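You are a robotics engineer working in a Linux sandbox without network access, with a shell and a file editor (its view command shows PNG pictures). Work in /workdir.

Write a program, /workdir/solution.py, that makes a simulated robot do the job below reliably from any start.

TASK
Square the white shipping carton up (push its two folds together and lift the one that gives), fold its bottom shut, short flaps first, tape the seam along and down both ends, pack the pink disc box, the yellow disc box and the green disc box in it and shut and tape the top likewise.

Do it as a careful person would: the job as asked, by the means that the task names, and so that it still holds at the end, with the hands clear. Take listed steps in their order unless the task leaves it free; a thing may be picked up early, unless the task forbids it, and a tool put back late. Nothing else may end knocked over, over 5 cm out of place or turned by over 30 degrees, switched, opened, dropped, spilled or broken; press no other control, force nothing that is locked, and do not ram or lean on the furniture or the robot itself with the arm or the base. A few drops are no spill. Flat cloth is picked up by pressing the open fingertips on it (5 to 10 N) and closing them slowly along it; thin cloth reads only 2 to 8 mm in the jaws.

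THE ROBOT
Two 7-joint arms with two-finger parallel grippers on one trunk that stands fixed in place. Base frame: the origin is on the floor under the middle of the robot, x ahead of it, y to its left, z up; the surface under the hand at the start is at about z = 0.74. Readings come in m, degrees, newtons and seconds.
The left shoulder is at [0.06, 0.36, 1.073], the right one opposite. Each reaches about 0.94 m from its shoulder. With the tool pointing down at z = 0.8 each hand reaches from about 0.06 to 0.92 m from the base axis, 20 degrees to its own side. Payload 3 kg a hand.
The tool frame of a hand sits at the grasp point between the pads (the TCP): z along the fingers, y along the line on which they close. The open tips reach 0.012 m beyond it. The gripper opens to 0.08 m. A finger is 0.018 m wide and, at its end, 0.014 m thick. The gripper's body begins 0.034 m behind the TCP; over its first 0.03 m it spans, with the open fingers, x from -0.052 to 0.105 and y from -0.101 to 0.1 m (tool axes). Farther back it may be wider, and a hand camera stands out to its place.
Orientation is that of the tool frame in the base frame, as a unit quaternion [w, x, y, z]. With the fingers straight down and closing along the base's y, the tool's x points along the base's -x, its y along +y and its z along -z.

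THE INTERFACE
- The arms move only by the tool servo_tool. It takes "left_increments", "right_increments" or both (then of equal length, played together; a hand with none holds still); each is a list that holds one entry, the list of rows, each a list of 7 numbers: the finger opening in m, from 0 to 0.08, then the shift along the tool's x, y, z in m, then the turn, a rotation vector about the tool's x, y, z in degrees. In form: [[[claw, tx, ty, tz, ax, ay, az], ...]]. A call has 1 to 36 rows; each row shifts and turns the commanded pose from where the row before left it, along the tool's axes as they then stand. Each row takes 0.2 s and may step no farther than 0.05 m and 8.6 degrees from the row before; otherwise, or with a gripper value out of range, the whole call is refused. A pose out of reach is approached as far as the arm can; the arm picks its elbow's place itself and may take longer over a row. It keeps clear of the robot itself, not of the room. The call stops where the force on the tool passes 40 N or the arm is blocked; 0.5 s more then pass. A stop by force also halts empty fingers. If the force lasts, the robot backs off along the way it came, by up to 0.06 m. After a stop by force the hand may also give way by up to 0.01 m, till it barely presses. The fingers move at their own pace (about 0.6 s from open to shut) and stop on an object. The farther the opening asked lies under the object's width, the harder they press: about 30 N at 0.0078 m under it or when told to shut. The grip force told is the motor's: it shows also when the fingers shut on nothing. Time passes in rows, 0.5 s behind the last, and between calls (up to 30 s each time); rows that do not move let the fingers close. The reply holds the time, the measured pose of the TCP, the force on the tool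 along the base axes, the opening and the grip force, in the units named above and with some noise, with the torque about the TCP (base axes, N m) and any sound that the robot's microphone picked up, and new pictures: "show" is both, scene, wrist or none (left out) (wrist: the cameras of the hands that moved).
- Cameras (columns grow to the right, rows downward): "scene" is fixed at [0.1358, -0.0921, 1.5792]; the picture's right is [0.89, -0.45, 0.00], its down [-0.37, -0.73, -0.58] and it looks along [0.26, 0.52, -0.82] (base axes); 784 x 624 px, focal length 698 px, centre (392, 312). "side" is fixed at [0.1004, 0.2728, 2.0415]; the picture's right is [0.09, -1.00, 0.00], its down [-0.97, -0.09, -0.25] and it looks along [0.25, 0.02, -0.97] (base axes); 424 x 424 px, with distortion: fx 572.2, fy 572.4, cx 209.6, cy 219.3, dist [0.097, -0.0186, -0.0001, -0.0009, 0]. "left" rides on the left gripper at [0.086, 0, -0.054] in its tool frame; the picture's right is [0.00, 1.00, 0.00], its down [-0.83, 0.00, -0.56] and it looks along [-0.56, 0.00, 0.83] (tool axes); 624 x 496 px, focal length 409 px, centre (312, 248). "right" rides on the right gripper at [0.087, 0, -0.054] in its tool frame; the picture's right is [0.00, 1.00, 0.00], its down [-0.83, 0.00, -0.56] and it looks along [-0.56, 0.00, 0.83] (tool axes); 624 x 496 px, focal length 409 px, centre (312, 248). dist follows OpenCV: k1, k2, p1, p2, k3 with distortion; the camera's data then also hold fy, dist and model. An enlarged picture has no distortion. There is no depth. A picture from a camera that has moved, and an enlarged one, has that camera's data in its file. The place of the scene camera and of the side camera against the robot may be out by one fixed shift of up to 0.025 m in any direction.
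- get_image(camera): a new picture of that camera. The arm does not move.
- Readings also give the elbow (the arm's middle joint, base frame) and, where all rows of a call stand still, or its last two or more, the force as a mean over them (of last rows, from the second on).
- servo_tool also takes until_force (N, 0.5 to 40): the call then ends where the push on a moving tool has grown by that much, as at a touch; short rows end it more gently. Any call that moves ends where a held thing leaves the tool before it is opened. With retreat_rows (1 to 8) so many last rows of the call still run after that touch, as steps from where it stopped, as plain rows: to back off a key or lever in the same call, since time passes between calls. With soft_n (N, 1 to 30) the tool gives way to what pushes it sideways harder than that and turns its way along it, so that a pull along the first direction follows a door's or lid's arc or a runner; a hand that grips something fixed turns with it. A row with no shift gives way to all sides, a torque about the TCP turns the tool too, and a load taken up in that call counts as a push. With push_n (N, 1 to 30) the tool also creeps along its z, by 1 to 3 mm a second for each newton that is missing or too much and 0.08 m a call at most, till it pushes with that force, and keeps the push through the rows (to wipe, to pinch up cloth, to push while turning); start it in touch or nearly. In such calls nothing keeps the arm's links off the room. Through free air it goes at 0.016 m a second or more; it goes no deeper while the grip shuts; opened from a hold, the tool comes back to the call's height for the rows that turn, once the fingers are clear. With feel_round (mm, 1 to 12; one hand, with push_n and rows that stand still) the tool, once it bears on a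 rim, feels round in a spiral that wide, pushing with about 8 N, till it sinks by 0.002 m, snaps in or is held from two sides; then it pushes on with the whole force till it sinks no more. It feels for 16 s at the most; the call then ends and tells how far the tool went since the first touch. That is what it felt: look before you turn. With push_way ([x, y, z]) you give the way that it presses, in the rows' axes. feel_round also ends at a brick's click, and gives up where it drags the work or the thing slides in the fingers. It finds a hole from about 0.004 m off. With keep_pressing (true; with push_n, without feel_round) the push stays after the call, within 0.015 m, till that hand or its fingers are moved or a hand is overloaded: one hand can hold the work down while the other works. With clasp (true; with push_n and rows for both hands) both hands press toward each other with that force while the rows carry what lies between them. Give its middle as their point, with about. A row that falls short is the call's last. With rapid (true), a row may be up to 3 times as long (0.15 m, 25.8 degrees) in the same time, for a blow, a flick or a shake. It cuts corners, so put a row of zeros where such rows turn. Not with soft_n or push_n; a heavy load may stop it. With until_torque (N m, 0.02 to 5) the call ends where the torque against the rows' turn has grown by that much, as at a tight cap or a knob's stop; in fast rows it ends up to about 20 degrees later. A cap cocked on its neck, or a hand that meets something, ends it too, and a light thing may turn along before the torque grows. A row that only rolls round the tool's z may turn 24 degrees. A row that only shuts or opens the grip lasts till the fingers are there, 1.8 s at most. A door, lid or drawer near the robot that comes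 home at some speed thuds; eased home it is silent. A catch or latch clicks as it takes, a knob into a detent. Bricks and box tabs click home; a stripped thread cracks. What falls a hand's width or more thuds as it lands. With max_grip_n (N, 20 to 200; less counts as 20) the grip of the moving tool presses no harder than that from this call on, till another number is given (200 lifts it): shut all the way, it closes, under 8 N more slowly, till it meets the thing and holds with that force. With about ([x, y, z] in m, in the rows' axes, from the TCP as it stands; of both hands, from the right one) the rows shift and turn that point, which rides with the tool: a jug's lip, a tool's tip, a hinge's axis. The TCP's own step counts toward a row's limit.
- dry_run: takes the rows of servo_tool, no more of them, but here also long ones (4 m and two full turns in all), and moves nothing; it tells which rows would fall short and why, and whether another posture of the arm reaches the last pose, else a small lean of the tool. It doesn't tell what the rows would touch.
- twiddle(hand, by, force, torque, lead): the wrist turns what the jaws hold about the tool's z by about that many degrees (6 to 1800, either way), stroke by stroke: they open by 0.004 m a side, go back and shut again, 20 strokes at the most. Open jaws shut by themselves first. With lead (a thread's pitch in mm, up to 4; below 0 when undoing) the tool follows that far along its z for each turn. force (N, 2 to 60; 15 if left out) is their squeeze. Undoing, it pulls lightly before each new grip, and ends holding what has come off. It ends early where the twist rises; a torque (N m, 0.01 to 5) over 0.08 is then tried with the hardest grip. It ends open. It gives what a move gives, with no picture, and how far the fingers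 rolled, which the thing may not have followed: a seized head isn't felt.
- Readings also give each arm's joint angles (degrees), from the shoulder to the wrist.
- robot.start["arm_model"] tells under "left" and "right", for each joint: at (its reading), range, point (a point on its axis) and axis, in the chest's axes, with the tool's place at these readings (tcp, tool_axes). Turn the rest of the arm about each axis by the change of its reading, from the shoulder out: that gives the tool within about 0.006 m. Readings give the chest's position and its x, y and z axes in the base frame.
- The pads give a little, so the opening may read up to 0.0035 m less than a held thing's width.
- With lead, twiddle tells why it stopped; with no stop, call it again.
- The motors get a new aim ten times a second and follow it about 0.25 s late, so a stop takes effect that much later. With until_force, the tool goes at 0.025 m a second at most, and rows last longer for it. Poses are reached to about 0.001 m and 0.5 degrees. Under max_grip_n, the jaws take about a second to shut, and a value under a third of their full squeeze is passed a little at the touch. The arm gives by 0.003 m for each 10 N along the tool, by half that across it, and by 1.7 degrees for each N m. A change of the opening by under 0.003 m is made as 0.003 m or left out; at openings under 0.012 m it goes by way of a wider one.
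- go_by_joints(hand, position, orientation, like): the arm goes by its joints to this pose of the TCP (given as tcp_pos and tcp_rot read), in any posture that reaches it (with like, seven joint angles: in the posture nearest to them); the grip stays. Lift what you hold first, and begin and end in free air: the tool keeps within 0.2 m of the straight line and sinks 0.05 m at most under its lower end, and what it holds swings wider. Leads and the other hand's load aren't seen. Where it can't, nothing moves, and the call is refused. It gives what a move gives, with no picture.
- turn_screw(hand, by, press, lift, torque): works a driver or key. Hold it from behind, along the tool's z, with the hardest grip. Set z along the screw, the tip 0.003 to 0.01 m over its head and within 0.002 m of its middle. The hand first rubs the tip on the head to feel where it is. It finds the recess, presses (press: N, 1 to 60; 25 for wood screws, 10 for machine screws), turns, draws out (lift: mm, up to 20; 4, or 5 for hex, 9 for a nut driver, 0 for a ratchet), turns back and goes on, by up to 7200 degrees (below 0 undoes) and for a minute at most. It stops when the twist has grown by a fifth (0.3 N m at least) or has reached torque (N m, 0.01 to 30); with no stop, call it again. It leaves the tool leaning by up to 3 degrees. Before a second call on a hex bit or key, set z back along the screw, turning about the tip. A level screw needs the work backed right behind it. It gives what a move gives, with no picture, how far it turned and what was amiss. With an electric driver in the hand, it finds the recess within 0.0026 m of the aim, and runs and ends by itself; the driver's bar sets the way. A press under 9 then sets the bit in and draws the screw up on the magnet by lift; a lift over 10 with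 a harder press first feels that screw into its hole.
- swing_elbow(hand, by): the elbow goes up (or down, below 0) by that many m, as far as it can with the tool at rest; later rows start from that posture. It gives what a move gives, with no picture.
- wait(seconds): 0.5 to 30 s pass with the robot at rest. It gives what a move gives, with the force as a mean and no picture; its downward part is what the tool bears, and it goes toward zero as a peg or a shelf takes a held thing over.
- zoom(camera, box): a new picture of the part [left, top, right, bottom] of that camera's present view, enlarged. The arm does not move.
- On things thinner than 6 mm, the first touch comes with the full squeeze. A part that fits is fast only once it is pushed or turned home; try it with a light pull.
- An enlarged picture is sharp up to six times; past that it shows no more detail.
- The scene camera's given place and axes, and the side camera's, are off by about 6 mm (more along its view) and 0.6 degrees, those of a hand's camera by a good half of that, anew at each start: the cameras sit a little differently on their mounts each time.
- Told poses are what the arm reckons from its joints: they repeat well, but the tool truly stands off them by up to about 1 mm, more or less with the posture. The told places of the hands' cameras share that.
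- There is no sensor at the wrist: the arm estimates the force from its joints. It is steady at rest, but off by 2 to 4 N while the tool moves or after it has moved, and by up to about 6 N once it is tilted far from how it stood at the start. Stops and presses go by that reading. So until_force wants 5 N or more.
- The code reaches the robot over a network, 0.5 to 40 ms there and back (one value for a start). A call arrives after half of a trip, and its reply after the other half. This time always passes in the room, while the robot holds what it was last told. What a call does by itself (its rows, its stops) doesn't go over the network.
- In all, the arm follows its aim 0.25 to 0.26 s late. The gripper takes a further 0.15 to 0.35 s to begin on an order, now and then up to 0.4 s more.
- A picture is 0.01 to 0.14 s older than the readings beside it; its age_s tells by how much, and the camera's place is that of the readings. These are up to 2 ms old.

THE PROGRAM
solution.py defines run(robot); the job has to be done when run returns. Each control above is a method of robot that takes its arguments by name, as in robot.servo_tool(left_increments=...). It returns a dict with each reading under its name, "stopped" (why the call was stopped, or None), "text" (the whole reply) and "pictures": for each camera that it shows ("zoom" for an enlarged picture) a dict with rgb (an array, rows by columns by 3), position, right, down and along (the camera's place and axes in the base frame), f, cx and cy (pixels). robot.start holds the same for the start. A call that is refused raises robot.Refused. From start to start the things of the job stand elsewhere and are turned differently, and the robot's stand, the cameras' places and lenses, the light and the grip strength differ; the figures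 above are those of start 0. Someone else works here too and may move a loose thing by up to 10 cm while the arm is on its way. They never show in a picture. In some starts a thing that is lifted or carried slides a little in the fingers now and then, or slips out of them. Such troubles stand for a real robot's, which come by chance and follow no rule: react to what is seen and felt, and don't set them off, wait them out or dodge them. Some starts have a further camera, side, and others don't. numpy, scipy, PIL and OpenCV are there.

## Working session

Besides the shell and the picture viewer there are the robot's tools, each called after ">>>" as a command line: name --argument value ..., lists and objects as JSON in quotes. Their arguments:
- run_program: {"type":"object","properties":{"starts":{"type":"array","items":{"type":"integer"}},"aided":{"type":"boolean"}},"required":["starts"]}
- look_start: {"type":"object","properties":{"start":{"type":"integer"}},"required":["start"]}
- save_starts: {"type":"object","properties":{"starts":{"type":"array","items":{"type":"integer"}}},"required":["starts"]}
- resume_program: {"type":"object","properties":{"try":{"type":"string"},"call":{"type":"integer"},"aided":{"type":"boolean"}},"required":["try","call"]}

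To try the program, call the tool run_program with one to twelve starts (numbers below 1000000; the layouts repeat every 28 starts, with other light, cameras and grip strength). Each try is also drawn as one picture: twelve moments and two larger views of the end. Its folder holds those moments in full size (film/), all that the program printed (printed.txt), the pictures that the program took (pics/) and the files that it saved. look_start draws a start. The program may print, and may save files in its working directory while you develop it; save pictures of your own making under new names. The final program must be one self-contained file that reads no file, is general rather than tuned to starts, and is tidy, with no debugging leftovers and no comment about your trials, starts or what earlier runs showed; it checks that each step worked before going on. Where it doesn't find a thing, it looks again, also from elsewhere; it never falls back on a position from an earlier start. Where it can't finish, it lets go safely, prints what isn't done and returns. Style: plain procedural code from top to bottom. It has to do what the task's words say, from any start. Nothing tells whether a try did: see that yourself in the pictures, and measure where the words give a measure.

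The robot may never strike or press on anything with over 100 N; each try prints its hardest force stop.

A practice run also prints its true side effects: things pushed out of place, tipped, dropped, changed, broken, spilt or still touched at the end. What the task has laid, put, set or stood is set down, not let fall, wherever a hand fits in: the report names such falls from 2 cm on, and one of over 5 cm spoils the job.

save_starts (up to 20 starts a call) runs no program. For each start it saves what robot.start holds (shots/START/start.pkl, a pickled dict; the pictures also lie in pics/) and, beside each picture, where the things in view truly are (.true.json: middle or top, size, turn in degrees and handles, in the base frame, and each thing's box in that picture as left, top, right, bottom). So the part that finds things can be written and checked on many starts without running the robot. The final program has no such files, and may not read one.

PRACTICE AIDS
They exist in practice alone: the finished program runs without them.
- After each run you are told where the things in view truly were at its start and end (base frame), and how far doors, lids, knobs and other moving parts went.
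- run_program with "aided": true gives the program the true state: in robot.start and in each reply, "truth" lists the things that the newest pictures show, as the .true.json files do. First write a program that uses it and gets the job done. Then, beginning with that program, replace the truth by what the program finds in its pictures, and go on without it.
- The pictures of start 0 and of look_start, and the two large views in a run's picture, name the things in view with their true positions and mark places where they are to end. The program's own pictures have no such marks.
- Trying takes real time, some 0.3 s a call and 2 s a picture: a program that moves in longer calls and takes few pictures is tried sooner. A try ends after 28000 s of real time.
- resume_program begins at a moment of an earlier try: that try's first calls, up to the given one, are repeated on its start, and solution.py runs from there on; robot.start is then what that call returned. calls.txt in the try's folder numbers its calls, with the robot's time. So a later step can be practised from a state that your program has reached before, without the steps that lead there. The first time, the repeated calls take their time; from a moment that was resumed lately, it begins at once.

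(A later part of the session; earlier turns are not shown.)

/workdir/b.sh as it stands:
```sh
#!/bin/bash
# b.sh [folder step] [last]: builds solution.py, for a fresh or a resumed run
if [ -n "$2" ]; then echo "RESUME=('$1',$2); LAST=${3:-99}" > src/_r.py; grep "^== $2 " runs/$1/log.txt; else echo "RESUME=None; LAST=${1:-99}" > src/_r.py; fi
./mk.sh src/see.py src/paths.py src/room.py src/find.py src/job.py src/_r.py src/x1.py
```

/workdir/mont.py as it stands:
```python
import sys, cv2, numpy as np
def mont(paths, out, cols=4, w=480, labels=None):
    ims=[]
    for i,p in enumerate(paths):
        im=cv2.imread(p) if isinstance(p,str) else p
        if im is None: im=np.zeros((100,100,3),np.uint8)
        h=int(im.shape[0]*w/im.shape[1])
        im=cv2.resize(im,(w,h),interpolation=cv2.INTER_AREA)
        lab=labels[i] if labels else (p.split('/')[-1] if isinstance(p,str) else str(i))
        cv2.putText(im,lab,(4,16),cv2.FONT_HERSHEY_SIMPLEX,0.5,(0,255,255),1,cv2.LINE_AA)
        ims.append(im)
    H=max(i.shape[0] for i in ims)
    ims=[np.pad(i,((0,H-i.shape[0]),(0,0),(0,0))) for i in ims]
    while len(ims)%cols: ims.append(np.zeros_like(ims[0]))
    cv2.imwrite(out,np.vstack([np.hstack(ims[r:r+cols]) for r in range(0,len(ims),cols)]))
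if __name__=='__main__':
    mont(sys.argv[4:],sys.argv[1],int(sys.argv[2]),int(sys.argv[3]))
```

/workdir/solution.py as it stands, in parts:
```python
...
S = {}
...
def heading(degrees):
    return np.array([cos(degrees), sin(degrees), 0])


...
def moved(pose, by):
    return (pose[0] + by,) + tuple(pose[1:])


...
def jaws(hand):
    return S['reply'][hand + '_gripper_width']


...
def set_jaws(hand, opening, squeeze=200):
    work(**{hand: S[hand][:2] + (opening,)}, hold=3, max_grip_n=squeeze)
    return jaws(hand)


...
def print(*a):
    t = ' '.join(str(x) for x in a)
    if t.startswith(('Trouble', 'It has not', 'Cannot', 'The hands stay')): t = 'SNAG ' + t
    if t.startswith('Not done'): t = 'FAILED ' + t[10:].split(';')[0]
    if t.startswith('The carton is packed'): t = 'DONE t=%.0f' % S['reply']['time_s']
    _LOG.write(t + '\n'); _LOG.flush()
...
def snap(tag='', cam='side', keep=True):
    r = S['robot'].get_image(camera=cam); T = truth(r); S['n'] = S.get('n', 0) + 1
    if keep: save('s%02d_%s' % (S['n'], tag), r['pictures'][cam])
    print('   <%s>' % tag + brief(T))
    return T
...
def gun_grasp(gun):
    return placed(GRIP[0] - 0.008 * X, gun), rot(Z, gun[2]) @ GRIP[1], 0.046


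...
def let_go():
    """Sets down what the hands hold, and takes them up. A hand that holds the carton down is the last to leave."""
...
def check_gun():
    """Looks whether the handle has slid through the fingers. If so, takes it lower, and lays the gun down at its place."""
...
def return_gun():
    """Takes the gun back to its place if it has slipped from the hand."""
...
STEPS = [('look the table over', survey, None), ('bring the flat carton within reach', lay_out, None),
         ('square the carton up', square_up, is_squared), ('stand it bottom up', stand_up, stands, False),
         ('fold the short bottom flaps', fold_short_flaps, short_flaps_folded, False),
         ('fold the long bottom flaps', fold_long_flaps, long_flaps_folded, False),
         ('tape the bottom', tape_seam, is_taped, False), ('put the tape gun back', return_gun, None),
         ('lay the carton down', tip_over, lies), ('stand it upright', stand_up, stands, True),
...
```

View /workdir/v/a.png

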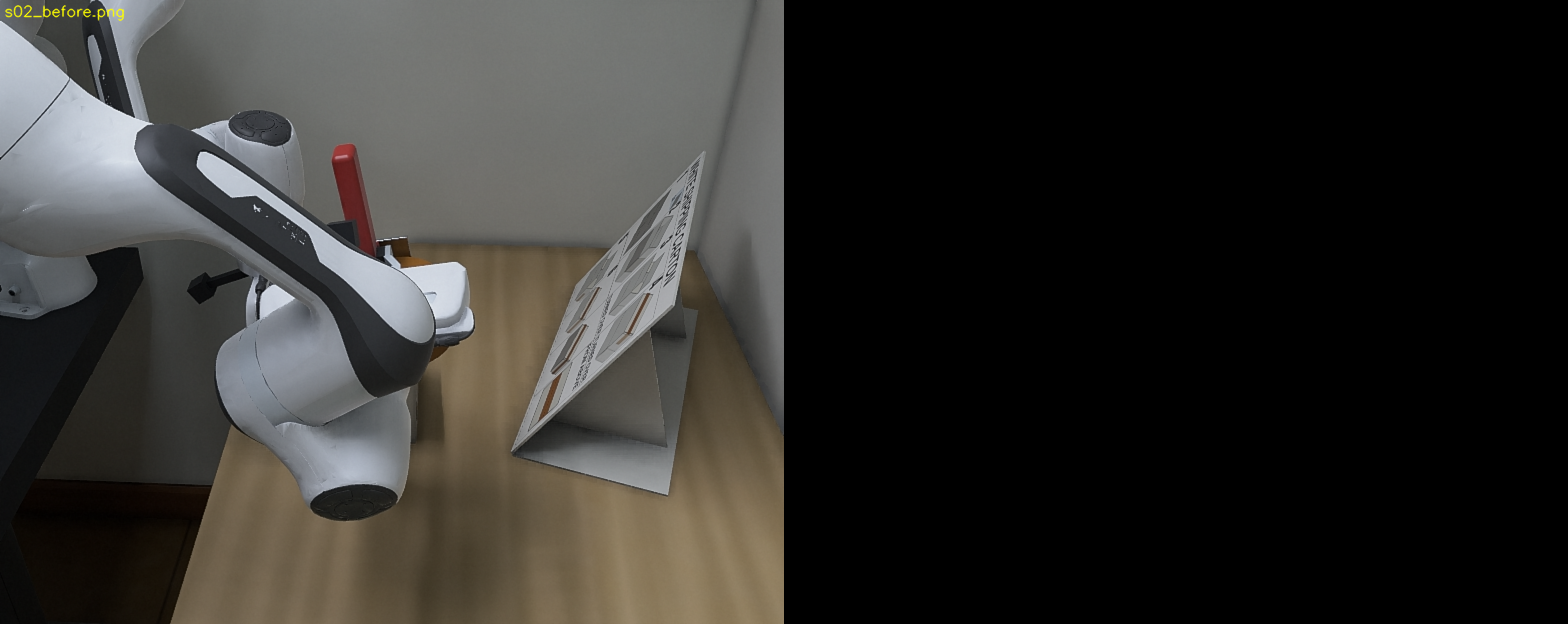

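```bash
cd /workdir; cat > src/x2.py <<'E'

def experiment():
    gun = S['at']['tape gun']
    S['gun place'] = gun; S['right'] = S['right'][:2] + (0.0,); S['left'] = S['left'][:2] + (0.045,)
    S['held']['right'] = moved(gun_grasp(gun), 0.008 * heading(gun[2]))[:2] + (0.0,)
    set_jaws('right', 0.0255); set_jaws('right', 0.0); print('jaws', jaws('right'))
    snap('before', 'scene')
    try: check_gun()
    except Snag as e: print(e); snap('after', 'scene'); let_go()
    return_gun()
STEPS[16] = ('experiment', experiment, None)
E
./b.sh 132_start156 16 16; cat src/x2.py >> solution.py
```

```text
== 16 tape the top t=1072 call=433 g=63 cpu=174
```

>>> resume_program --try "133_start156" --call 454

```text
start 156: the program ran to its end; ended at 1149 s after 24 calls; force stops 0; side effects: none; picture: runs/136_start156/film.png
truly, at the start (base frame, m): white shipping carton middle [0.614, 0.145, 0.741], turned -89.0 degrees; disc box middle [0.677, 0.457, 0.778], turned -19.0 degrees; white shipping carton inside top [0.569, 0.144, 0.813], turned -89.0 degrees; disc box middle [0.486, 0.396, 0.778], turned 99.0 degrees; disc box middle [0.634, 0.346, 0.778], turned 15.0 degrees; white shipping carton back bottom flap middle [0.53, 0.004, 0.75], turned to 0.0 degrees (shut 90.0, open 0.0); white shipping carton right bottom flap middle [0.534, -0.026, 0.744], turned to -0.0 degrees (shut 90.0, open 0.0); white shipping carton front bottom flap middle [0.528, 0.144, 0.741], turned to 0.0 degrees (shut 90.0, open 0.0); white shipping carton left bottom flap middle [0.531, 0.174, 0.747], turned to 0.0 degrees (shut 90.0, open 0.0); white shipping carton back wall middle [0.616, 0.005, 0.75], turned to 178.0 degrees (shut 90.0, open 0.0); white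 shipping carton right wall middle [0.616, -0.025, 0.744], turned to 2.0 degrees (shut 90.0, open 0.0); white shipping carton left wall middle [0.613, 0.175, 0.747], turned to 2.0 degrees (shut 90.0, open 0.0); white shipping carton back top flap middle [0.701, 0.006, 0.75], turned to 0.0 degrees (shut 90.0, open 0.0)
truly, at the end (base frame, m): white shipping carton middle [0.557, 0.161, 0.791], turned 2.0 degrees; disc box middle [0.608, 0.118, 0.784], turned -178.0 degrees; disc box middle [0.51, 0.115, 0.784], turned 1.0 degrees; white shipping carton back top flap middle [0.561, 0.044, 0.866], turned to 45.5 degrees (shut 90.0, open 0.0); white shipping carton front top flap middle [0.558, 0.136, 0.866], turned to 45.2 degrees (shut 90.0, open 0.0); white shipping carton left top flap middle [0.493, 0.088, 0.84], turned to 86.4 degrees (shut 90.0, open 0.0); white shipping carton back wall middle [0.562, 0.018, 0.791], turned to 90.2 degrees (shut 90.0, open 0.0); white shipping carton right top flap middle [0.626, 0.092, 0.84], turned to 86.5 degrees (shut 90.0, open 0.0); white shipping carton left wall middle [0.458, 0.087, 0.791], turned to 89.8 degrees (shut 90.0, open 0.0)
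truly, parts that move: white shipping carton back bottom flap turns from 90 (shut) to 0 (open) degrees: 0 at the start, 0 to 0 on the way, 0 at the end; white shipping carton right bottom flap turns from 90 (shut) to 0 (open) degrees: -0 at the start, -0 to -0 on the way, -0 at the end; white shipping carton front bottom flap turns from 90 (shut) to 0 (open) degrees: 0 at the start, 0 to 0 on the way, 0 at the end; white shipping carton left bottom flap turns from 90 (shut) to 0 (open) degrees: 0 at the start, 0 to 0 on the way, 0 at the end; white shipping carton back wall turns from 90 (shut) to 0 (open) degrees: 178 at the start, 90.2 to 178 on the way, 90.2 at the end; white shipping carton right wall turns from 90 (shut) to 0 (open) degrees: 2 at the start, 2 to 89.8 on the way, 89.8 at the end; white shipping carton left wall turns from 90 (shut) to 0 (open) degrees: 2 at the start, 2 to 89.8 on the way, 89.8 at the end; white shipping carton back top flap turns from 90 (shut) to 0 (open) degrees: 0 at the start, 0 to 90.2 on the way, 45.5 at the end
```

```bash
cd /workdir; cut -c1-200 runs/136_start156/log.txt; python3 mont.py v/a.png 2 784 runs/136_start156/s0*.png
```

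```text
== 16 experiment t=1110 call=433 g=63 cpu=0
jaws 0.0
   <before>
     handle [-0.    0.    0.    0.02  0.02] 77,115,150,183,215
the tape gun does not sit in the hand
   <after>
  see tapegunonitsroll 656,41,154 q0.65 
   shift: way made for right
SNAG Cannot go on: IndexError('tuple index out of range').
SNAG Traceback (most recent call last):
  File "solution.py", line 2367, in run
    while to_do and carry_out(*to_do[0]):
                    ~~~~~~~~~^^^^^^^^^^^
  File "solution.py", line 2349, in carry_out
    action(*arguments)
    ~~~~~~^^^^^^^^^^^^
  File "solution.py", line 2409, in experiment
    return_gun()
    ~~~~~~~~~~^^
  File "solution.py", line 2211, in return_gun
    topple_gun(name)
    ~~~~~~~~~~^^^^^^
  File "solution.py", line 2176, in topple_gun
    grasp, *way = approach(name, go, 'right')
                  ~~~~~~~~^^^^^^^^^^^^^^^^^^^
  File "solution.py", line 1722, in approach
    outcome, pose = go(planned), seen_again(name, *hands)
                    ~~^^^^^^^^^
  File "solution.py", line 2174, in go
    return paths[reach('right', *paths)]
                 ~~~~~^^^^^^^^^^^^^^^^^
  File "solution.py", line 460, in reach
    make_way(hand, paths[0])
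                   ~~~~~^^^
IndexError: tuple index out of range

FAILED experiment
```

View /workdir/v/a.png

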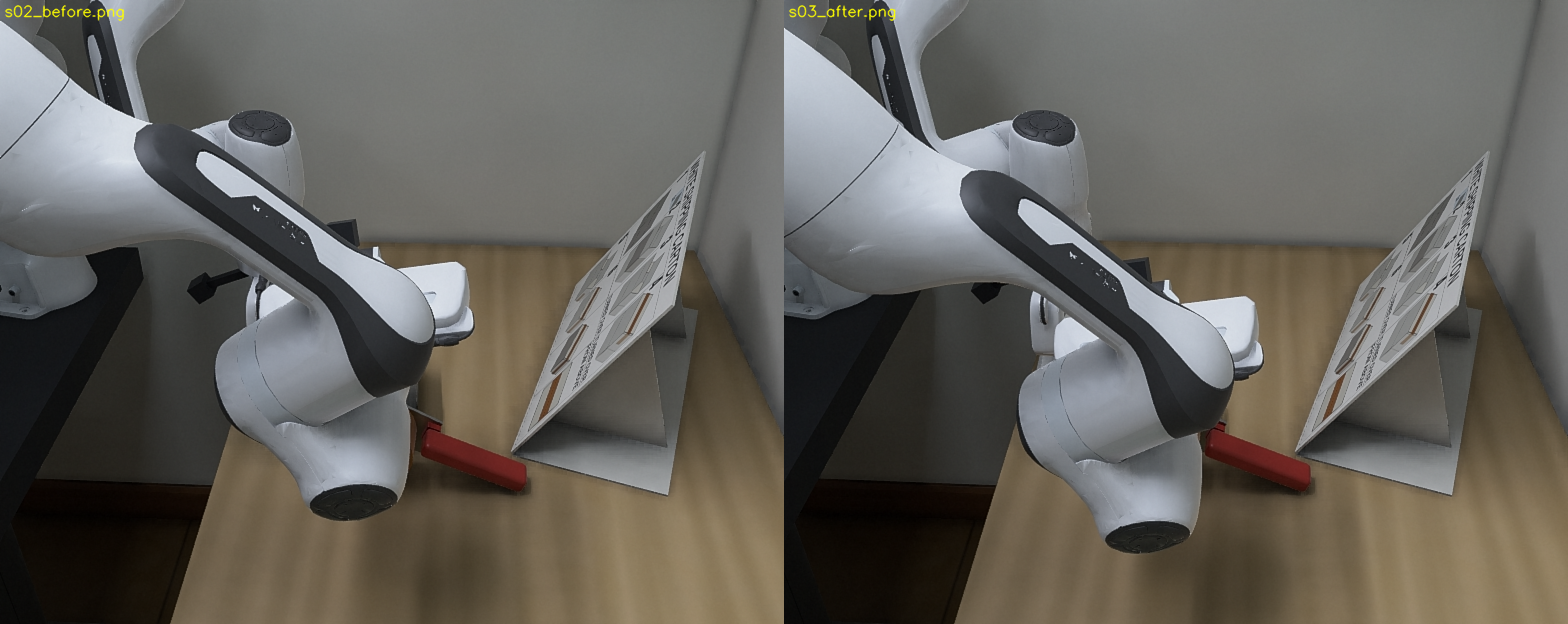

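```bash
cd /workdir; wc -l src/*.py; cat src/job.py
```

```text
     1 src/_r.py
   508 src/core.py
   114 src/dev.py
   134 src/find.py
     6 src/head.py
   651 src/job.py
   239 src/paths.py
   367 src/room.py
   366 src/see.py
    31 src/truth.py
    19 src/x1.py
    11 src/x2.py
  2447 total


# ---------------------------------------------------------------- taking hold and letting go

def grip(hand, least, most, what, squeeze=200):
    if not least < set_jaws(hand, 0.0, squeeze) < most:
        raise Snag('the %s does not sit in the hand' % what)


def withdraw(hand, opening, by=0.05):
    set_jaws(hand, opening)
    S['held'].pop(hand, None)
    work(**{hand: backed(S[hand], by)}, step=0.01)


def put_back(hand):
    """Sets what the hand holds down where it was taken."""
    home = S['held'][hand]
    if np.linalg.norm((S[hand][0] - home[0])[:2]) > 0.01:
        try:
            reach(hand, [home])
        except Snag:
            servo(**{hand: above(hand, home)}, step=0.015, turn=4)
    if not servo(**{hand: raised(home, 0.03)}, step=0.012):
        servo(**{hand: raised(home, -0.004)}, step=0.003, until_force=6)
    pause(1)
    note('down', hand)  # dev
    if 'gun place' in S and jaws(hand) > 0.015:
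        S['at']['tape gun'] = S.pop('gun place')
    withdraw(hand, float(np.clip(jaws(hand) + 0.02, 0.05, 0.08)))


def let_go():
    """Sets down what the hands hold, and takes them up. A hand that holds the carton down is the last to leave."""
    pause(1)
    for hand in HANDS:
        sync(hand)
        if jaws(hand) < 0.015:
            S['held'].pop(hand, None)
    for hand in list(S['held']):
        servo(**{hand: above(hand, S[hand])}, step=0.01)
    for hand in HANDS:
        if hand not in S['held'] and S[hand][2] == 0:
            if jaws(hand) > 0.0012:
                servo(**{hand: shifted(hand, -0.04 * Z)}, step=0.004, until_force=6)
            servo(**{hand: S[hand][:2] + (min(jaws(hand) + 0.015, 0.08),)}, hold=3)
        servo(**{hand: shifted(hand, 0.015 * (Z - S[hand][1][:, 2]))}, step=0.005)
    for hand in HANDS:
        servo(**{hand: above(hand, S[hand])}, step=0.015)
    for hand in list(S['held']):
        put_back(hand)


# ---------------------------------------------------------------- making room

def carried_along(pose, start, end):
    """Where a hand's pose goes if it rides on a thing that goes from start to end."""
    turn = rot(Z, end[2] - start[2])
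    return placed(0 * Z, end) + turn @ (pose[0] - placed(0 * Z, start)), turn @ pose[1], pose[2]


def lower_onto(name, hand, grasp, peek=None):
    """Makes the grasp true by where the hand sees the thing from nearby, and feels its way to it:
    along the fingers, or straight down if it has looked from another pose."""
    move(**{hand: peek or backed(grasp, PEEK)}, step=0.025)
    seen = seen_again(name, hand)
    if seen is None:
        raise Snag('the %s is not where it was' % name)
    grasp, S['at'][name] = carried_along(grasp, S['at'][name], seen), seen
    for aside in (0, 0.0025, -0.0025, 0.005, -0.005):
        tried = moved(grasp, aside * grasp[1][:, 1])
        hover = raised(tried, 0.045) if peek else backed(tried, 0.033)
        move(**{hand: hover}, step=0.015)
        servo(**{hand: tried}, step=0.005, until_force=7)
        if np.linalg.norm(S[hand][0] - tried[0]) < 0.007:
            return
        print('     !! felt', I(measured(hand)[0] * 1e3))  # dev
        work(**{hand: hover}, step=0.008)
    raise Snag('the fingers do not get round the %s' % name)


def drag(hand, path, step=0.002):
    """Open fingertips press on a thing and take it along the path; slowly, if it is hard."""
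    move(**{hand: raised(path[0], 0.012)}, step=0.02)
    free = force(hand)[2]
    for depth in np.arange(0.003, 0.014, 0.002):
        work(**{hand: raised(path[0], -depth)}, step=0.7 * step, hold=2)
        note('press', hand)  # dev
        if force(hand)[2] - free > 8:
            break
    work(**{hand: [raised(pose, -depth) for pose in path]}, step=step, turn=430 * step, hold=2)
    note('dragged', hand)  # dev
    work(**{hand: shifted(hand, 0.03 * Z)}, step=0.01)


def slide_box(name, kept_clear):
    """Slides a box to a place where it is in nobody's way and easy to grasp. Tells whether there was such a way."""
    def go(_):
        options = sliding_paths(name, kept_clear)
        return options[reach(hand, *(path for _, path in options))]

    hand = S['lead']
    find_again(name, True)
    if not sliding_paths(name, kept_clear):
        return False
    goal, (peek, hold, there) = approach(name, go, hand)
    print('   shift', name, I(S['at'][name] * (1e3, 1e3, 1)), I(goal * (1e3, 1e3, 1)), 'askew %d' % wrap(azimuth(hold[1][:, 0]) - S['at'][name][2], 180))  # dev
    if name in COLOURS:
        lower_onto(name, hand, hold)
        grip(hand, 0.027, 0.078, name + ' box')
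        there = there[:2] + (0.0,)
        work(**{hand: [raised(S[hand], 0.003), raised(there, 0.003), there]}, step=0.006, turn=4)
        withdraw(hand, hold[2])
    else:
        move(**{hand: peek}, step=0.025)
        drag(hand, [hold, there])
    S['at'][name] = goal
    find_again(name, True)
    return True


def shift_box(name, kept_clear):
    """Slides a box; if need be, after the boxes beside it that leave the hand no room. Tells whether it could."""
    if slide_box(name, kept_clear):
        return True
    others = other_things(name)
    for _, hold in itertools.islice(sliding_holds(name, [other for other in others if other not in BOXES]), 3):
        beside = [other for other in others if other in BOXES and room(way_down(hold), [other]) < 0.014]
        if beside and all(slide_box(other, np.vstack([kept_clear, way_down(hold)])) for other in beside):
            return slide_box(name, kept_clear)
    return False


def drag_flat_carton(goal, gain):
    """Open fingertips press on the carton's middle and take it along. They turn farther than it is to turn, as it lags."""
    def go(flat):
        route = drag_route(flat, goal)
        print('   route', *[I(at * (1e3, 1e3, 1)) for at in route])  # dev
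        paths = [[tip_at(placed(0.012 * Z, at), frame(-Z, heading(flat[2] + turn + gain * (at[2] - flat[2]))), 0.08)
                  for at in route] for turn in (90, 270)]
        return reach_either([(hand, path) for hand in HANDS[::-1] for path in paths])

    drag(*approach('flat carton', go, *HANDS), step=0.007)
    see_carton('flat carton', goal)


def clear_places():
    """Chooses where to work and where to square the carton up, and slides boxes out of the way; round one that cannot be slid
    it chooses anew. Gives the flat carton's place, and the points that must stay free."""
    movable = list(COLOURS)
    for _ in range(4):
        S['work'] = choose_work_place(movable)
        print('   work', I(S['work'] * (1e3, 1e3, 1)), S['dbg'])  # dev
        goal = choose_flat_place(carton(), S['work'], movable)
        print('   flat', I(goal * (1e3, 1e3, 1)), S['dbg'])  # dev
        needed = np.vstack([work_sweep(S['work']), flat_sweep(goal), dragging_sweep(carton(), goal)])
        movable = [colour for colour in movable if room(needed, [colour]) > 0.014 or shift_box(colour, needed)]
        if room(needed, COLOURS) > 0.005:
            return goal, needed
    raise Snag('the boxes leave no room for the work')


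def fetch_flat_carton():
    """Drags it till it is at its place, with its folds within reach. Gives its pose."""
    goal, gain = S['flat place'], 1.1
    for _ in range(6):
        if same_place(carton(), goal, 0.012, 5) and all(strain(hand, folding_outline(hand, carton())) < 15 for hand in HANDS):
            return carton()
        asked = wrap(goal[2] - carton()[2])
        drag_flat_carton(goal, gain)
        if abs(asked) > 8:
            gain = np.clip(gain / max(1 - wrap(goal[2] - carton()[2]) / asked, 0.1), 1, 2)
    raise Snag('the flat carton does not come to its place')


def lay_out():
    """Makes room, fetches far boxes while the way to them is free, and brings the flat carton to its place."""
    S['flat place'], needed = clear_places()
    for colour in COLOURS:
        if beyond_reach(S['at'][colour]) > 0.07:
            shift_box(colour, needed)
    fetch_flat_carton()


# ---------------------------------------------------------------- squaring the carton up and turning it over

def square_up():
    """Pushes the folds together and lifts them, well past square, as the card springs back. Leaves it on a short wall."""
    def go(_):
        flat = fetch_flat_carton()
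        wide = [raised(pose, 0.012) for pose in fold_poses(flat, 2, 0, -0.024, 0)]
        reach_both([[first] + path[::5] for first, path in zip(wide, fold_paths(flat, OPENING))])
        return flat, wide

    flat, wide = approach('flat carton', go, *HANDS)
    opening, aside = fold_paths(flat, OPENING), heading(flat[2] + 90)
    move(*wide, step=0.02)
    work(*(raised(path[0], 0.004) for path in opening), step=0.004)
    work(opening[0][0], opening[1][0], step=0.001)
    work(*opening, hold=2)
    pause(30)
    pause(15)
    work(*fold_paths(flat, EASING))
    work(shifted('left', 0.03 * (Z + aside)), shifted('right', 0.03 * Z - 0.02 * aside), step=0.006)


def is_squared():
    return see_carton('lying sleeve', lying_pose(carton()))


def stand_up(shut):
    """Pinches a long flap of the lying carton, and stands the carton at the work place with that end on top."""
    def go(lying):
        return reach_either(standing_paths(lying, S['work'], shut))

    hand, (before, pinch, *swing, off) = approach(S['form'], go, *HANDS)
    print('   stand', hand, round(90 - np.degrees(np.arccos(-pinch[1][2, 2]))))  # dev
    move(**{hand: before})
    work(**{hand: pinch}, step=0.01)
    grip(hand, 0.0012, 0.006, 'flap')
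    work(**{hand: swing}, step=0.008, turn=4, hold=2)
    set_jaws(hand, 0.04)
    work(**{hand: off}, step=0.01)


def stands(shut):
    return see_carton(standing_form(shut), opened(S['work'], 0 if shut else 5))


def standing_form(shut):
    return 'standing carton' if shut else 'standing sleeve'


def tip_over():
    """Takes the carton between both hands and lays it on its far end, with its mouth toward the robot."""
    pose, place, slopes = carton(), lying_place(S['work']), (50, 65)
    steep = slopes[reach_both(*(tipping_outline(pose, place, steep) for steep in slopes), dislike=1.5)]
    print('   steep', steep)  # dev
    work(*clasping_paths(pose, steep), step=0.01, until_force=10)
    work(*clasp_poses(pose, pose, 0, 0, -0.008, steep), step=0.008, hold=3)
    free = force('left') - force('right')
    for press in np.arange(0.002, 0.013, 0.0015):
        work(*clasp_poses(pose, pose, 0, 0, press, steep), step=0.004, hold=3)
        if (force('left') - force('right') - free) @ heading(pose[2] + 90) > 22:
            break
    else:
        raise Snag('the carton is not between the hands')
    work(*tipping_paths(pose, place, press, steep), step=0.006, turn=3, hold=2)
    work(*clasp_poses(pose, place, 90, 0, -0.025, steep), step=0.006)


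def lies():
    return see_carton('lying carton', opened(lying_place(S['work'])))


# ---------------------------------------------------------------- folding the flaps

SHORT_FLAPS, LONG_FLAPS = [4, 5], [6, 7]


def fold_short_flaps(packed):
    """Folds both at once, so that the carton stays where it is, and holds them past level till the creases have set."""
    def go(pose):
        far, near = (short_flap_path(pose, packed, end, 100 if packed else 105) for end in (1, -1))
        options = [led(far, near), led(near, far)]
        return options[reach_both(*([path[::5] for path in paths] for paths in options))]

    left, right = approach(S['form'], go, *HANDS)
    move(left[0], right[0], step=0.02)
    work(left, right)
    note('shorts', 'left', 'right')  # dev
    pause(20)
    work(left[:8:-1], right[:8:-1])


def short_flaps_folded(_):
    see_carton(S['form'], np.r_[carton()[:4], 62, 62, carton()[LONG_FLAPS]], *SHORT_FLAPS)
    return carton()[SHORT_FLAPS].min() > 35


def fold_long_flaps(packed):
    """The lead hand keeps the short flaps down till the first long flap lies on them, and then folds the second."""
    def go(pose):
        keeping, second, first = long_flap_paths(pose, packed)
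        reach_both(led(keeping[:1] + keeping + [second[0], second[-1]], first[:1] + first[-1:] * 5))
        return keeping, second, first, heading(pose[2] + 90)

    keeping, second, first, aside = approach(S['form'], go, *HANDS)
    move(*led(raised(keeping[0], 0.056), first[0]), step=0.02)
    work(*led(keeping[0], None), step=0.006, hold=2)
    work(*led(None, first), step=0.004)
    note('A', 'left', 'right')  # dev
    work(*led(keeping[1:] + second[:1], None), step=0.02)
    work(*led(second, None), step=0.004)
    work(*led(raised(second[-1], -0.0035), raised(first[-1], -0.0035)), hold=2)
    note('longs', 'left', 'right')  # dev
    pause(20)
    work(*led(second[:-7:-1], first[:-7:-1]), step=0.01)
    work(shifted('left', 0.02 * (Z + aside)), shifted('right', 0.02 * (Z - aside)), step=0.01)


def long_flaps_folded(_):
    see_carton(S['form'], opened(carton(), 0, 80, 50), *LONG_FLAPS)
    return carton()[LONG_FLAPS].min() > 30


def spread_long_flaps():
    """Bends both long flaps outward, so that the hand can go down to the rim between them."""
    def go(pose):
        paths = spreading_paths(pose)
        reach_both([path[::5] for path in paths])
        return paths

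    paths = approach(S['form'], go, *HANDS)
    move(*(raised(path[0], 0.03) for path in paths), step=0.02)
    work(*paths, step=0.006, hold=10)
    work(*([path[4], path[3], raised(path[3], 0.06)] for path in paths), step=0.01)


def long_flaps_spread():
    see_carton(S['form'], opened(carton(), 0, 0, -58), *LONG_FLAPS)
    return carton()[LONG_FLAPS].max() < -40


# ---------------------------------------------------------------- taping

def roll(top, ahead, *keys):
    """Takes the roller through these places (way, height, lean). Gives what was heard."""
    before = len(S['heard'])
    work(right=[rolling(top, ahead, *key) for key in keys], step=0.004, turn=3, hold=3)
    S['log'] += ' %s:%s%s' % (I(np.array(keys[-1][:2]) * 1e3).replace('-', ''), I([force('right') @ ahead] if abs(keys[-1][0]) > 0.1 else [force('right')[2]]), ('g%d' % (jaws('right') * 1e4 % 100) if jaws('right') > 0.022 else '') + ''.join(w[0].upper() for w in S['heard'][before:]))  # dev
    if not 0.018 < jaws('right') < 0.03:
        raise Snag('the tape gun does not sit in the hand')
    return S['heard'][before:]


def tape_is_cut():
    return [sound for sound in S['heard'] if sound in ('rip', 'snap')][-1:] == ['snap']


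def press_on(top, ahead, key, inward, free):
    """Takes the roller to a place, and inward from there till tape is heard to come off or it presses hard. Gives that place."""
    key, inward = np.array(key), np.array(inward)
    for _ in range(16):
        if 'rip' in roll(top, ahead, key) or (force('right') - free[0]) @ (inward[0] * ahead - inward[1] * Z) > 8 \
                or jaws('right') > free[1] + 0.001:
            return key
        key[:2] += 0.0015 * inward
    raise Snag('the roller does not meet the carton')


def tape_wall(top, ahead, way, heights, lean):
    roll(top, ahead, (way, heights[0], lean))
    free, inward = (force('right'), jaws('right')), -np.sign(way)
    for height in heights:
        way = press_on(top, ahead, (way, height, lean), (inward, 0), free)[0]
    return way


def run_tape(top, ahead, holding):
    """Up the far end, along the seam and down the near end, where tipping the gun back cuts the tape."""
    S['log'] = '   '  # dev
    move(right=rolling(top, ahead, -0.13, 0.03, 5), step=0.01)
    move(right=rolling(top, ahead, -0.126, DOWN, 5), step=0.005, until_force=15)
    way = tape_wall(top, ahead, -0.119, WALL_HEIGHTS[::-1], 5)
    roll(top, ahead, (way - 0.004, 0.005, 5), (way, 0.016, 5), (-0.094, 0.016, 3))
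    free = force('right'), jaws('right')
    height = press_on(top, ahead, (-0.094, 0.0135, 3), (0, -1), free)[1] - 0.001
    for way in (-0.078, -0.055, -0.03, 0, 0.03, 0.06, 0.094):
        roll(top, ahead, (way, height, np.interp(way, (-0.094, 0, 0.094), (3, -18, 34))))
        height += np.clip(0.0002 * (force('right')[2] - free[0][2] - 8), -0.001, 0.002)
        if way == 0:
            work(left=holding[1:5], step=0.02)
            work(left=holding[5], step=0.004, hold=2)
    roll(top, ahead, (0.103, height + 0.002, 42), (0.114, 0.01, 56), (0.121, 0.002, 70))
    way = tape_wall(top, ahead, 0.119, WALL_HEIGHTS, 76)
    for lean in range(44, 11, -4):
        if tape_is_cut() or 'snap' in roll(top, ahead, (way + 0.001, DOWN, lean)):
            break
    print(S.pop('log'))  # dev
    work(right=[rolling(top, ahead, 0.135, DOWN + 0.008, lean), rolling(top, ahead, 0.145, 0.06, lean)], step=0.012)


def take_gun(grasp):
    """Takes the gun by the handle with a finger against the roll, which keeps it from turning in the hand."""
    lower_onto('tape gun', 'right', grasp, gun_peek('tape gun', S['at']['tape gun'], grasp))
    work(right=shifted('right', 0.011 * heading(S['at']['tape gun'][2])), step=0.002, hold=1)
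    grip('right', 0.019, 0.025, 'tape gun')
    S['held']['right'] = carried_along(S['right'], S['at']['tape gun'], S.setdefault('gun place', S['at']['tape gun']))
    work(right=raised(S['right'], 0.02), step=0.005)
    gun_check()  # dev
    work(right=raised(S['right'], 0.06), step=0.012)


def check_gun():
    """Looks whether the handle has slid through the fingers. If so, takes it lower, and lays the gun down at its place."""
    place, axes = measured('right')
    view, = look('right')
    handle = place + (lattice(np.linspace(-0.105, -0.085, 5), [-0.018], [0.0445]) - GRIP[0]) @ GRIP[1] @ axes.T
    print('     handle', np.round(lookup(view['tone'], project(view, handle))[:, 0], 2), I(project(view, handle)[:, 1]))  # dev
    if np.median(lookup(view['tone'], project(view, handle))[:, 0]) > 0.4:
        return
    work(right=[(place, axes, 0.026)] * 4 + [(place + 0.04 * axes @ GRIP[1][0], axes, 0.026)], step=0.014, hold=1)
    grip('right', 0.016, 0.025, 'tape gun')
    work(right=laying_path(S['right'], S['held']['right']), step=0.008, turn=3, hold=2)
    withdraw('right', 0.05)
    raise Snag('the tape gun has slid in the hand')


def tape_seam(packed):
    def go(pose):
        top, ahead, left = site(pose, rim_height(packed) + 0.0015)
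        grasp, holding = gun_grasp(S['at']['tape gun']), holding_path(pose, packed)
        beside = [rolling(top - 0.03 * left, ahead, 0.02, 0.05, 5), rolling(top - 0.14 * left, ahead, -0.05, 0.035, 10)]
        reach_both((holding[:1] * 5 + holding + holding[-1:] * 7,
                    [grasp, raised(grasp, 0.08), beside[1]] + taping_path(pose, packed) + beside + [raised(grasp, 0.08)]))
        return top, ahead, grasp, holding, beside

    return_gun()
    find_again('tape gun')
    top, ahead, grasp, holding, beside = approach(S['form'], go, 'left')
    move(left=raised(holding[0], 0.06))
    work(left=holding[0], step=0.005, hold=2)
    take_gun(grasp)
    move(right=beside[1], step=0.02, turn=4)
    check_gun()
    run_tape(top, ahead, holding)
    work(left=raised(holding[-1], 0.06), step=0.01)
    work(right=beside + [raised(S['held']['right'], 0.08)], step=0.02, turn=4)
    put_back('right')


def drag_gun(name):
    def go(_):
        goal = handier_place(name)
        print('   shift gun', I(_ * (1e3, 1e3, 1)), I(goal * (1e3, 1e3, 1)))  # dev
        paths = dragging_paths(name, goal)
        return paths[reach('right', *paths)]

    drag('right', approach(name, go, 'right'))


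def topple_gun(name):
    def go(_):
        paths = toppling_paths(name)
        return paths[reach('right', *paths)]

    grasp, *way = approach(name, go, 'right')
    print('   shift: topple', name, I(S['at'][name] * (1e3, 1e3, 1)))  # dev
    move(right=raised(grasp, 0.05), step=0.02)
    work(right=grasp, step=0.006, until_force=10)
    grip('right', 0.042, 0.06, 'tape gun')
    work(right=way[:2], step=0.015, turn=6)
    work(right=way[2:], step=0.008, turn=4, hold=2)
    withdraw('right', 0.08)
    S['at'][name] = S['gun place']


def turn_gun_over(name, path):
    (grasp, *up), (touching, *down) = path[:-7], path[-7:]
    lower_onto(name, 'right', grasp, gun_peek(name, S['at'][name], grasp))
    grip('right', 0.016, 0.025, 'tape gun', squeeze=20)
    work(right=up, step=0.008, turn=4, hold=3)
    servo(right=raised(touching, -0.04), step=0.004, until_force=5)
    work(right=down, step=0.008, turn=4, hold=2)
    withdraw('right', 0.046)
    S['at'][name] = S['gun place']


def return_gun():
    """Takes the gun back to its place if it has slipped from the hand."""
    def go(gun):
        paths = returning_paths(name, gun)
        return paths[reach('right', *paths)]

    for _ in range(8):
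        if 'gun place' not in S:
            return
        name = find_upright_or_fallen('tape gun')
        if name == 'tape gun' and same_place(S['at'][name], S['gun place'], 0.02, 12):
            del S['gun place']
        elif name in ON_EDGE:
            topple_gun(name)
        elif not returning_paths(name, S['at'][name]):
            drag_gun(name)
        elif name == 'tape gun':
            take_gun(approach(name, go, 'right')[0])
            put_back('right')
        else:
            turn_gun_over(name, approach(name, go, 'right'))
    raise Snag('the tape gun does not come back to its place')


def shows_tape(views, points):
    tones = [lookup(view['tone'], project(view, points)) for view in views]
    print('     tape', [round(float(np.mean(tone[:, :2].sum(1) > 0.5)), 2) for tone in tones])  # dev
    return any(np.mean(tone[:, :2].sum(1) > 0.5) > 0.75 for tone in tones)


def is_taped(packed):
    """There is tape along the seam, as low as the flaps lie when they are flat, and down each end that a hand can look at."""
    see_carton(S['form'], opened(carton(), 0, 90, 90))
    views, top = S['views'], rim_height(packed) + 0.001
    pose = refine(views, SHAPES[S['form']], opened(carton(), 0, 90, 90), (6, 4, 3))
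    if not shows_tape(views, placed(lattice(np.linspace(-0.095, 0.095, 20), (-0.008, 0.008), [top]), pose)):
        return False
    S['at'][S['form']] = pose
    for end in (-1, 1):
        points = placed(lattice([end * (LENGTH + 0.001)], (-0.008, 0, 0.008), top - np.linspace(0.02, 0.036, 5)), pose)
        if end > 0 or not shows_tape(views, points):
            closer = look_at(points.mean(0), -end * heading(pose[2]), 62, 0.36)
            if closer and not shows_tape(closer, points):
                return False
    return True


# ---------------------------------------------------------------- packing

def lift_box(name, grasp, width):
    hand = S['lead']
    lower_onto(name, hand, grasp)
    grip(hand, width - 0.004, width + 0.003, name + ' box')
    S['held'][hand] = S[hand]
    work(**{hand: above(hand, S[hand])}, step=0.015)


def right_box(name):
    """Takes a fallen box by an edge, and stands it up with that edge on top."""
    def go(box):
        grasps = easy_grasps(name, box)
        return grasps[reach(hand, *([backed(grasp, PEEK), grasp] for grasp in grasps))]

    hand, places = S['lead'], upright_places(name)
    lift_box(name, approach(name, go, hand), 2 * BOX[0])
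    goal = places[reach(hand, *([upright_hold(place)] for place in places))]
    print('   shift: right', name, I(S['at'][name] * (1e3, 1e3, 1)), I(goal * (1e3, 1e3, 1)))  # dev
    S['held'][hand], S['at'][name] = upright_hold(goal), goal
    put_back(hand)


def is_outside(colour):
    return colour in S['at'] or 'fallen ' + colour in S['at']


def make_handy(colour):
    """Stands a box up and slides it till it can be taken. If the next box leaves no room for that, that one is packed first."""
    for attempt in range(8):
        name = find_upright_or_fallen(colour)
        grasps = easy_grasps(name, S['at'][name])
        later = [other for other in COLOURS[COLOURS.index(colour) + 1:] if is_outside(other)]
        if grasps and name == colour:
            return
        if grasps and upright_places(name):
            right_box(name)
        elif later and attempt > 1 or not shift_box(name, placed(slab(LENGTH, WIDTH, 0.04), carton())):
            if not (later and carry_out('pack the %s box' % later[0], pack, is_packed, later[0])):
                break
    raise Snag('the %s box cannot be taken' % colour)


def pack(colour):
    """Takes a box by its faces, a little off its middle, and stands it in the carton."""
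    def go(box):
        grasps = easy_grasps(colour, box)
        whole_ways = [[grasp, above(hand, grasp), above(hand, put), put] for grasp in grasps]
        return grasps[reach(hand, *whole_ways, *([grasp] for grasp in grasps)) % len(grasps)]

    if not is_outside(colour):
        return
    make_handy(colour)
    hand, put = S['lead'], slot_pose(carton(), S['slots'][0])
    lift_box(colour, approach(colour, go, hand), 2 * BOX[1])
    reach(hand, [put])
    move(**{hand: raised(put, 0.17)}, step=0.02)
    if seen_again(S['form'], HANDS[hand == 'left']) is None:
        put = slot_pose(find_again(S['form']), S['slots'][0])
        move(**{hand: raised(put, 0.17)}, step=0.02, turn=6)
    servo(**{hand: put}, step=0.006, until_force=8)
    S['slots'] = S['slots'][1:] + S['slots'][:1]
    note('in', hand)  # dev
    if S[hand][0][2] > put[0][2] + 0.025:
        raise Snag('the %s box does not go in' % colour)
    withdraw(hand, 0.037, 0.11)


def shows_inside(views, colour):
    points = placed(slab(LENGTH - 0.02, WIDTH - 0.015, 0.08), carton())
    print('     inside', [round(float(np.mean(likeness(lookup(view['tone'], project(view, points)), colour) > 0.4)), 2) for view in views])  # dev
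    return any(np.mean(likeness(lookup(view['tone'], project(view, points)), colour) > 0.4) > 0.03 for view in views)


def is_packed(colour):
    see_carton(S['form'], carton())
    middle, ahead, _ = site(carton(), 0.05)
    if not (shows_inside(S['views'], colour) or shows_inside(look_at(middle, ahead, 80), colour)):
        return False
    forget(colour, 'fallen ' + colour)
    return True


# ---------------------------------------------------------------- the job

STEPS = [('look the table over', survey, None), ('bring the flat carton within reach', lay_out, None),
         ('square the carton up', square_up, is_squared), ('stand it bottom up', stand_up, stands, False),
         ('fold the short bottom flaps', fold_short_flaps, short_flaps_folded, False),
         ('fold the long bottom flaps', fold_long_flaps, long_flaps_folded, False),
         ('tape the bottom', tape_seam, is_taped, False), ('put the tape gun back', return_gun, None),
         ('lay the carton down', tip_over, lies), ('stand it upright', stand_up, stands, True),
         ('spread the long top flaps', spread_long_flaps, long_flaps_spread),
         *[('pack the %s box' % colour, pack, is_packed, colour) for colour in COLOURS],
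         ('fold the short top flaps', fold_short_flaps, short_flaps_folded, True),
         ('fold the long top flaps', fold_long_flaps, long_flaps_folded, True),
         ('tape the top', tape_seam, is_taped, True), ('put the tape gun back', return_gun, None)]


def carry_out(words, action, check, *arguments):
    """Does a step, and again if it has not worked. Tells whether it is done."""
    if not mark(words): return False  # dev
    for _ in range(6):
        try:
            action(*arguments)
            if check is None or check(*arguments):
                return True
        except (Snag, S['robot'].Refused) as snag:
            print('Trouble while trying to %s: %s.' % (words, snag))
            trouble()  # dev
            let_go()
            if check is not None and check(*arguments):
                return True
        print('It has not worked to %s.' % words)
    return False


def run(robot):
    begin(robot)
    to_do = list(STEPS)
    RESUMING(robot, to_do)  # dev
    try:
        while to_do and carry_out(*to_do[0]):
            del to_do[0]
    except Exception as error:
        print('Cannot go on: %r.' % error)
        CRASHED()  # dev
    try:
        if to_do:
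            let_go()
        if 'work' in S:
            park(*HANDS)
    except (Snag, robot.Refused) as snag:
        print('The hands stay where they are: %s.' % snag)
    print('Not done: %s.' % '; '.join(words for words, *_ in to_do) if to_do else 'The carton is packed and taped.')
```

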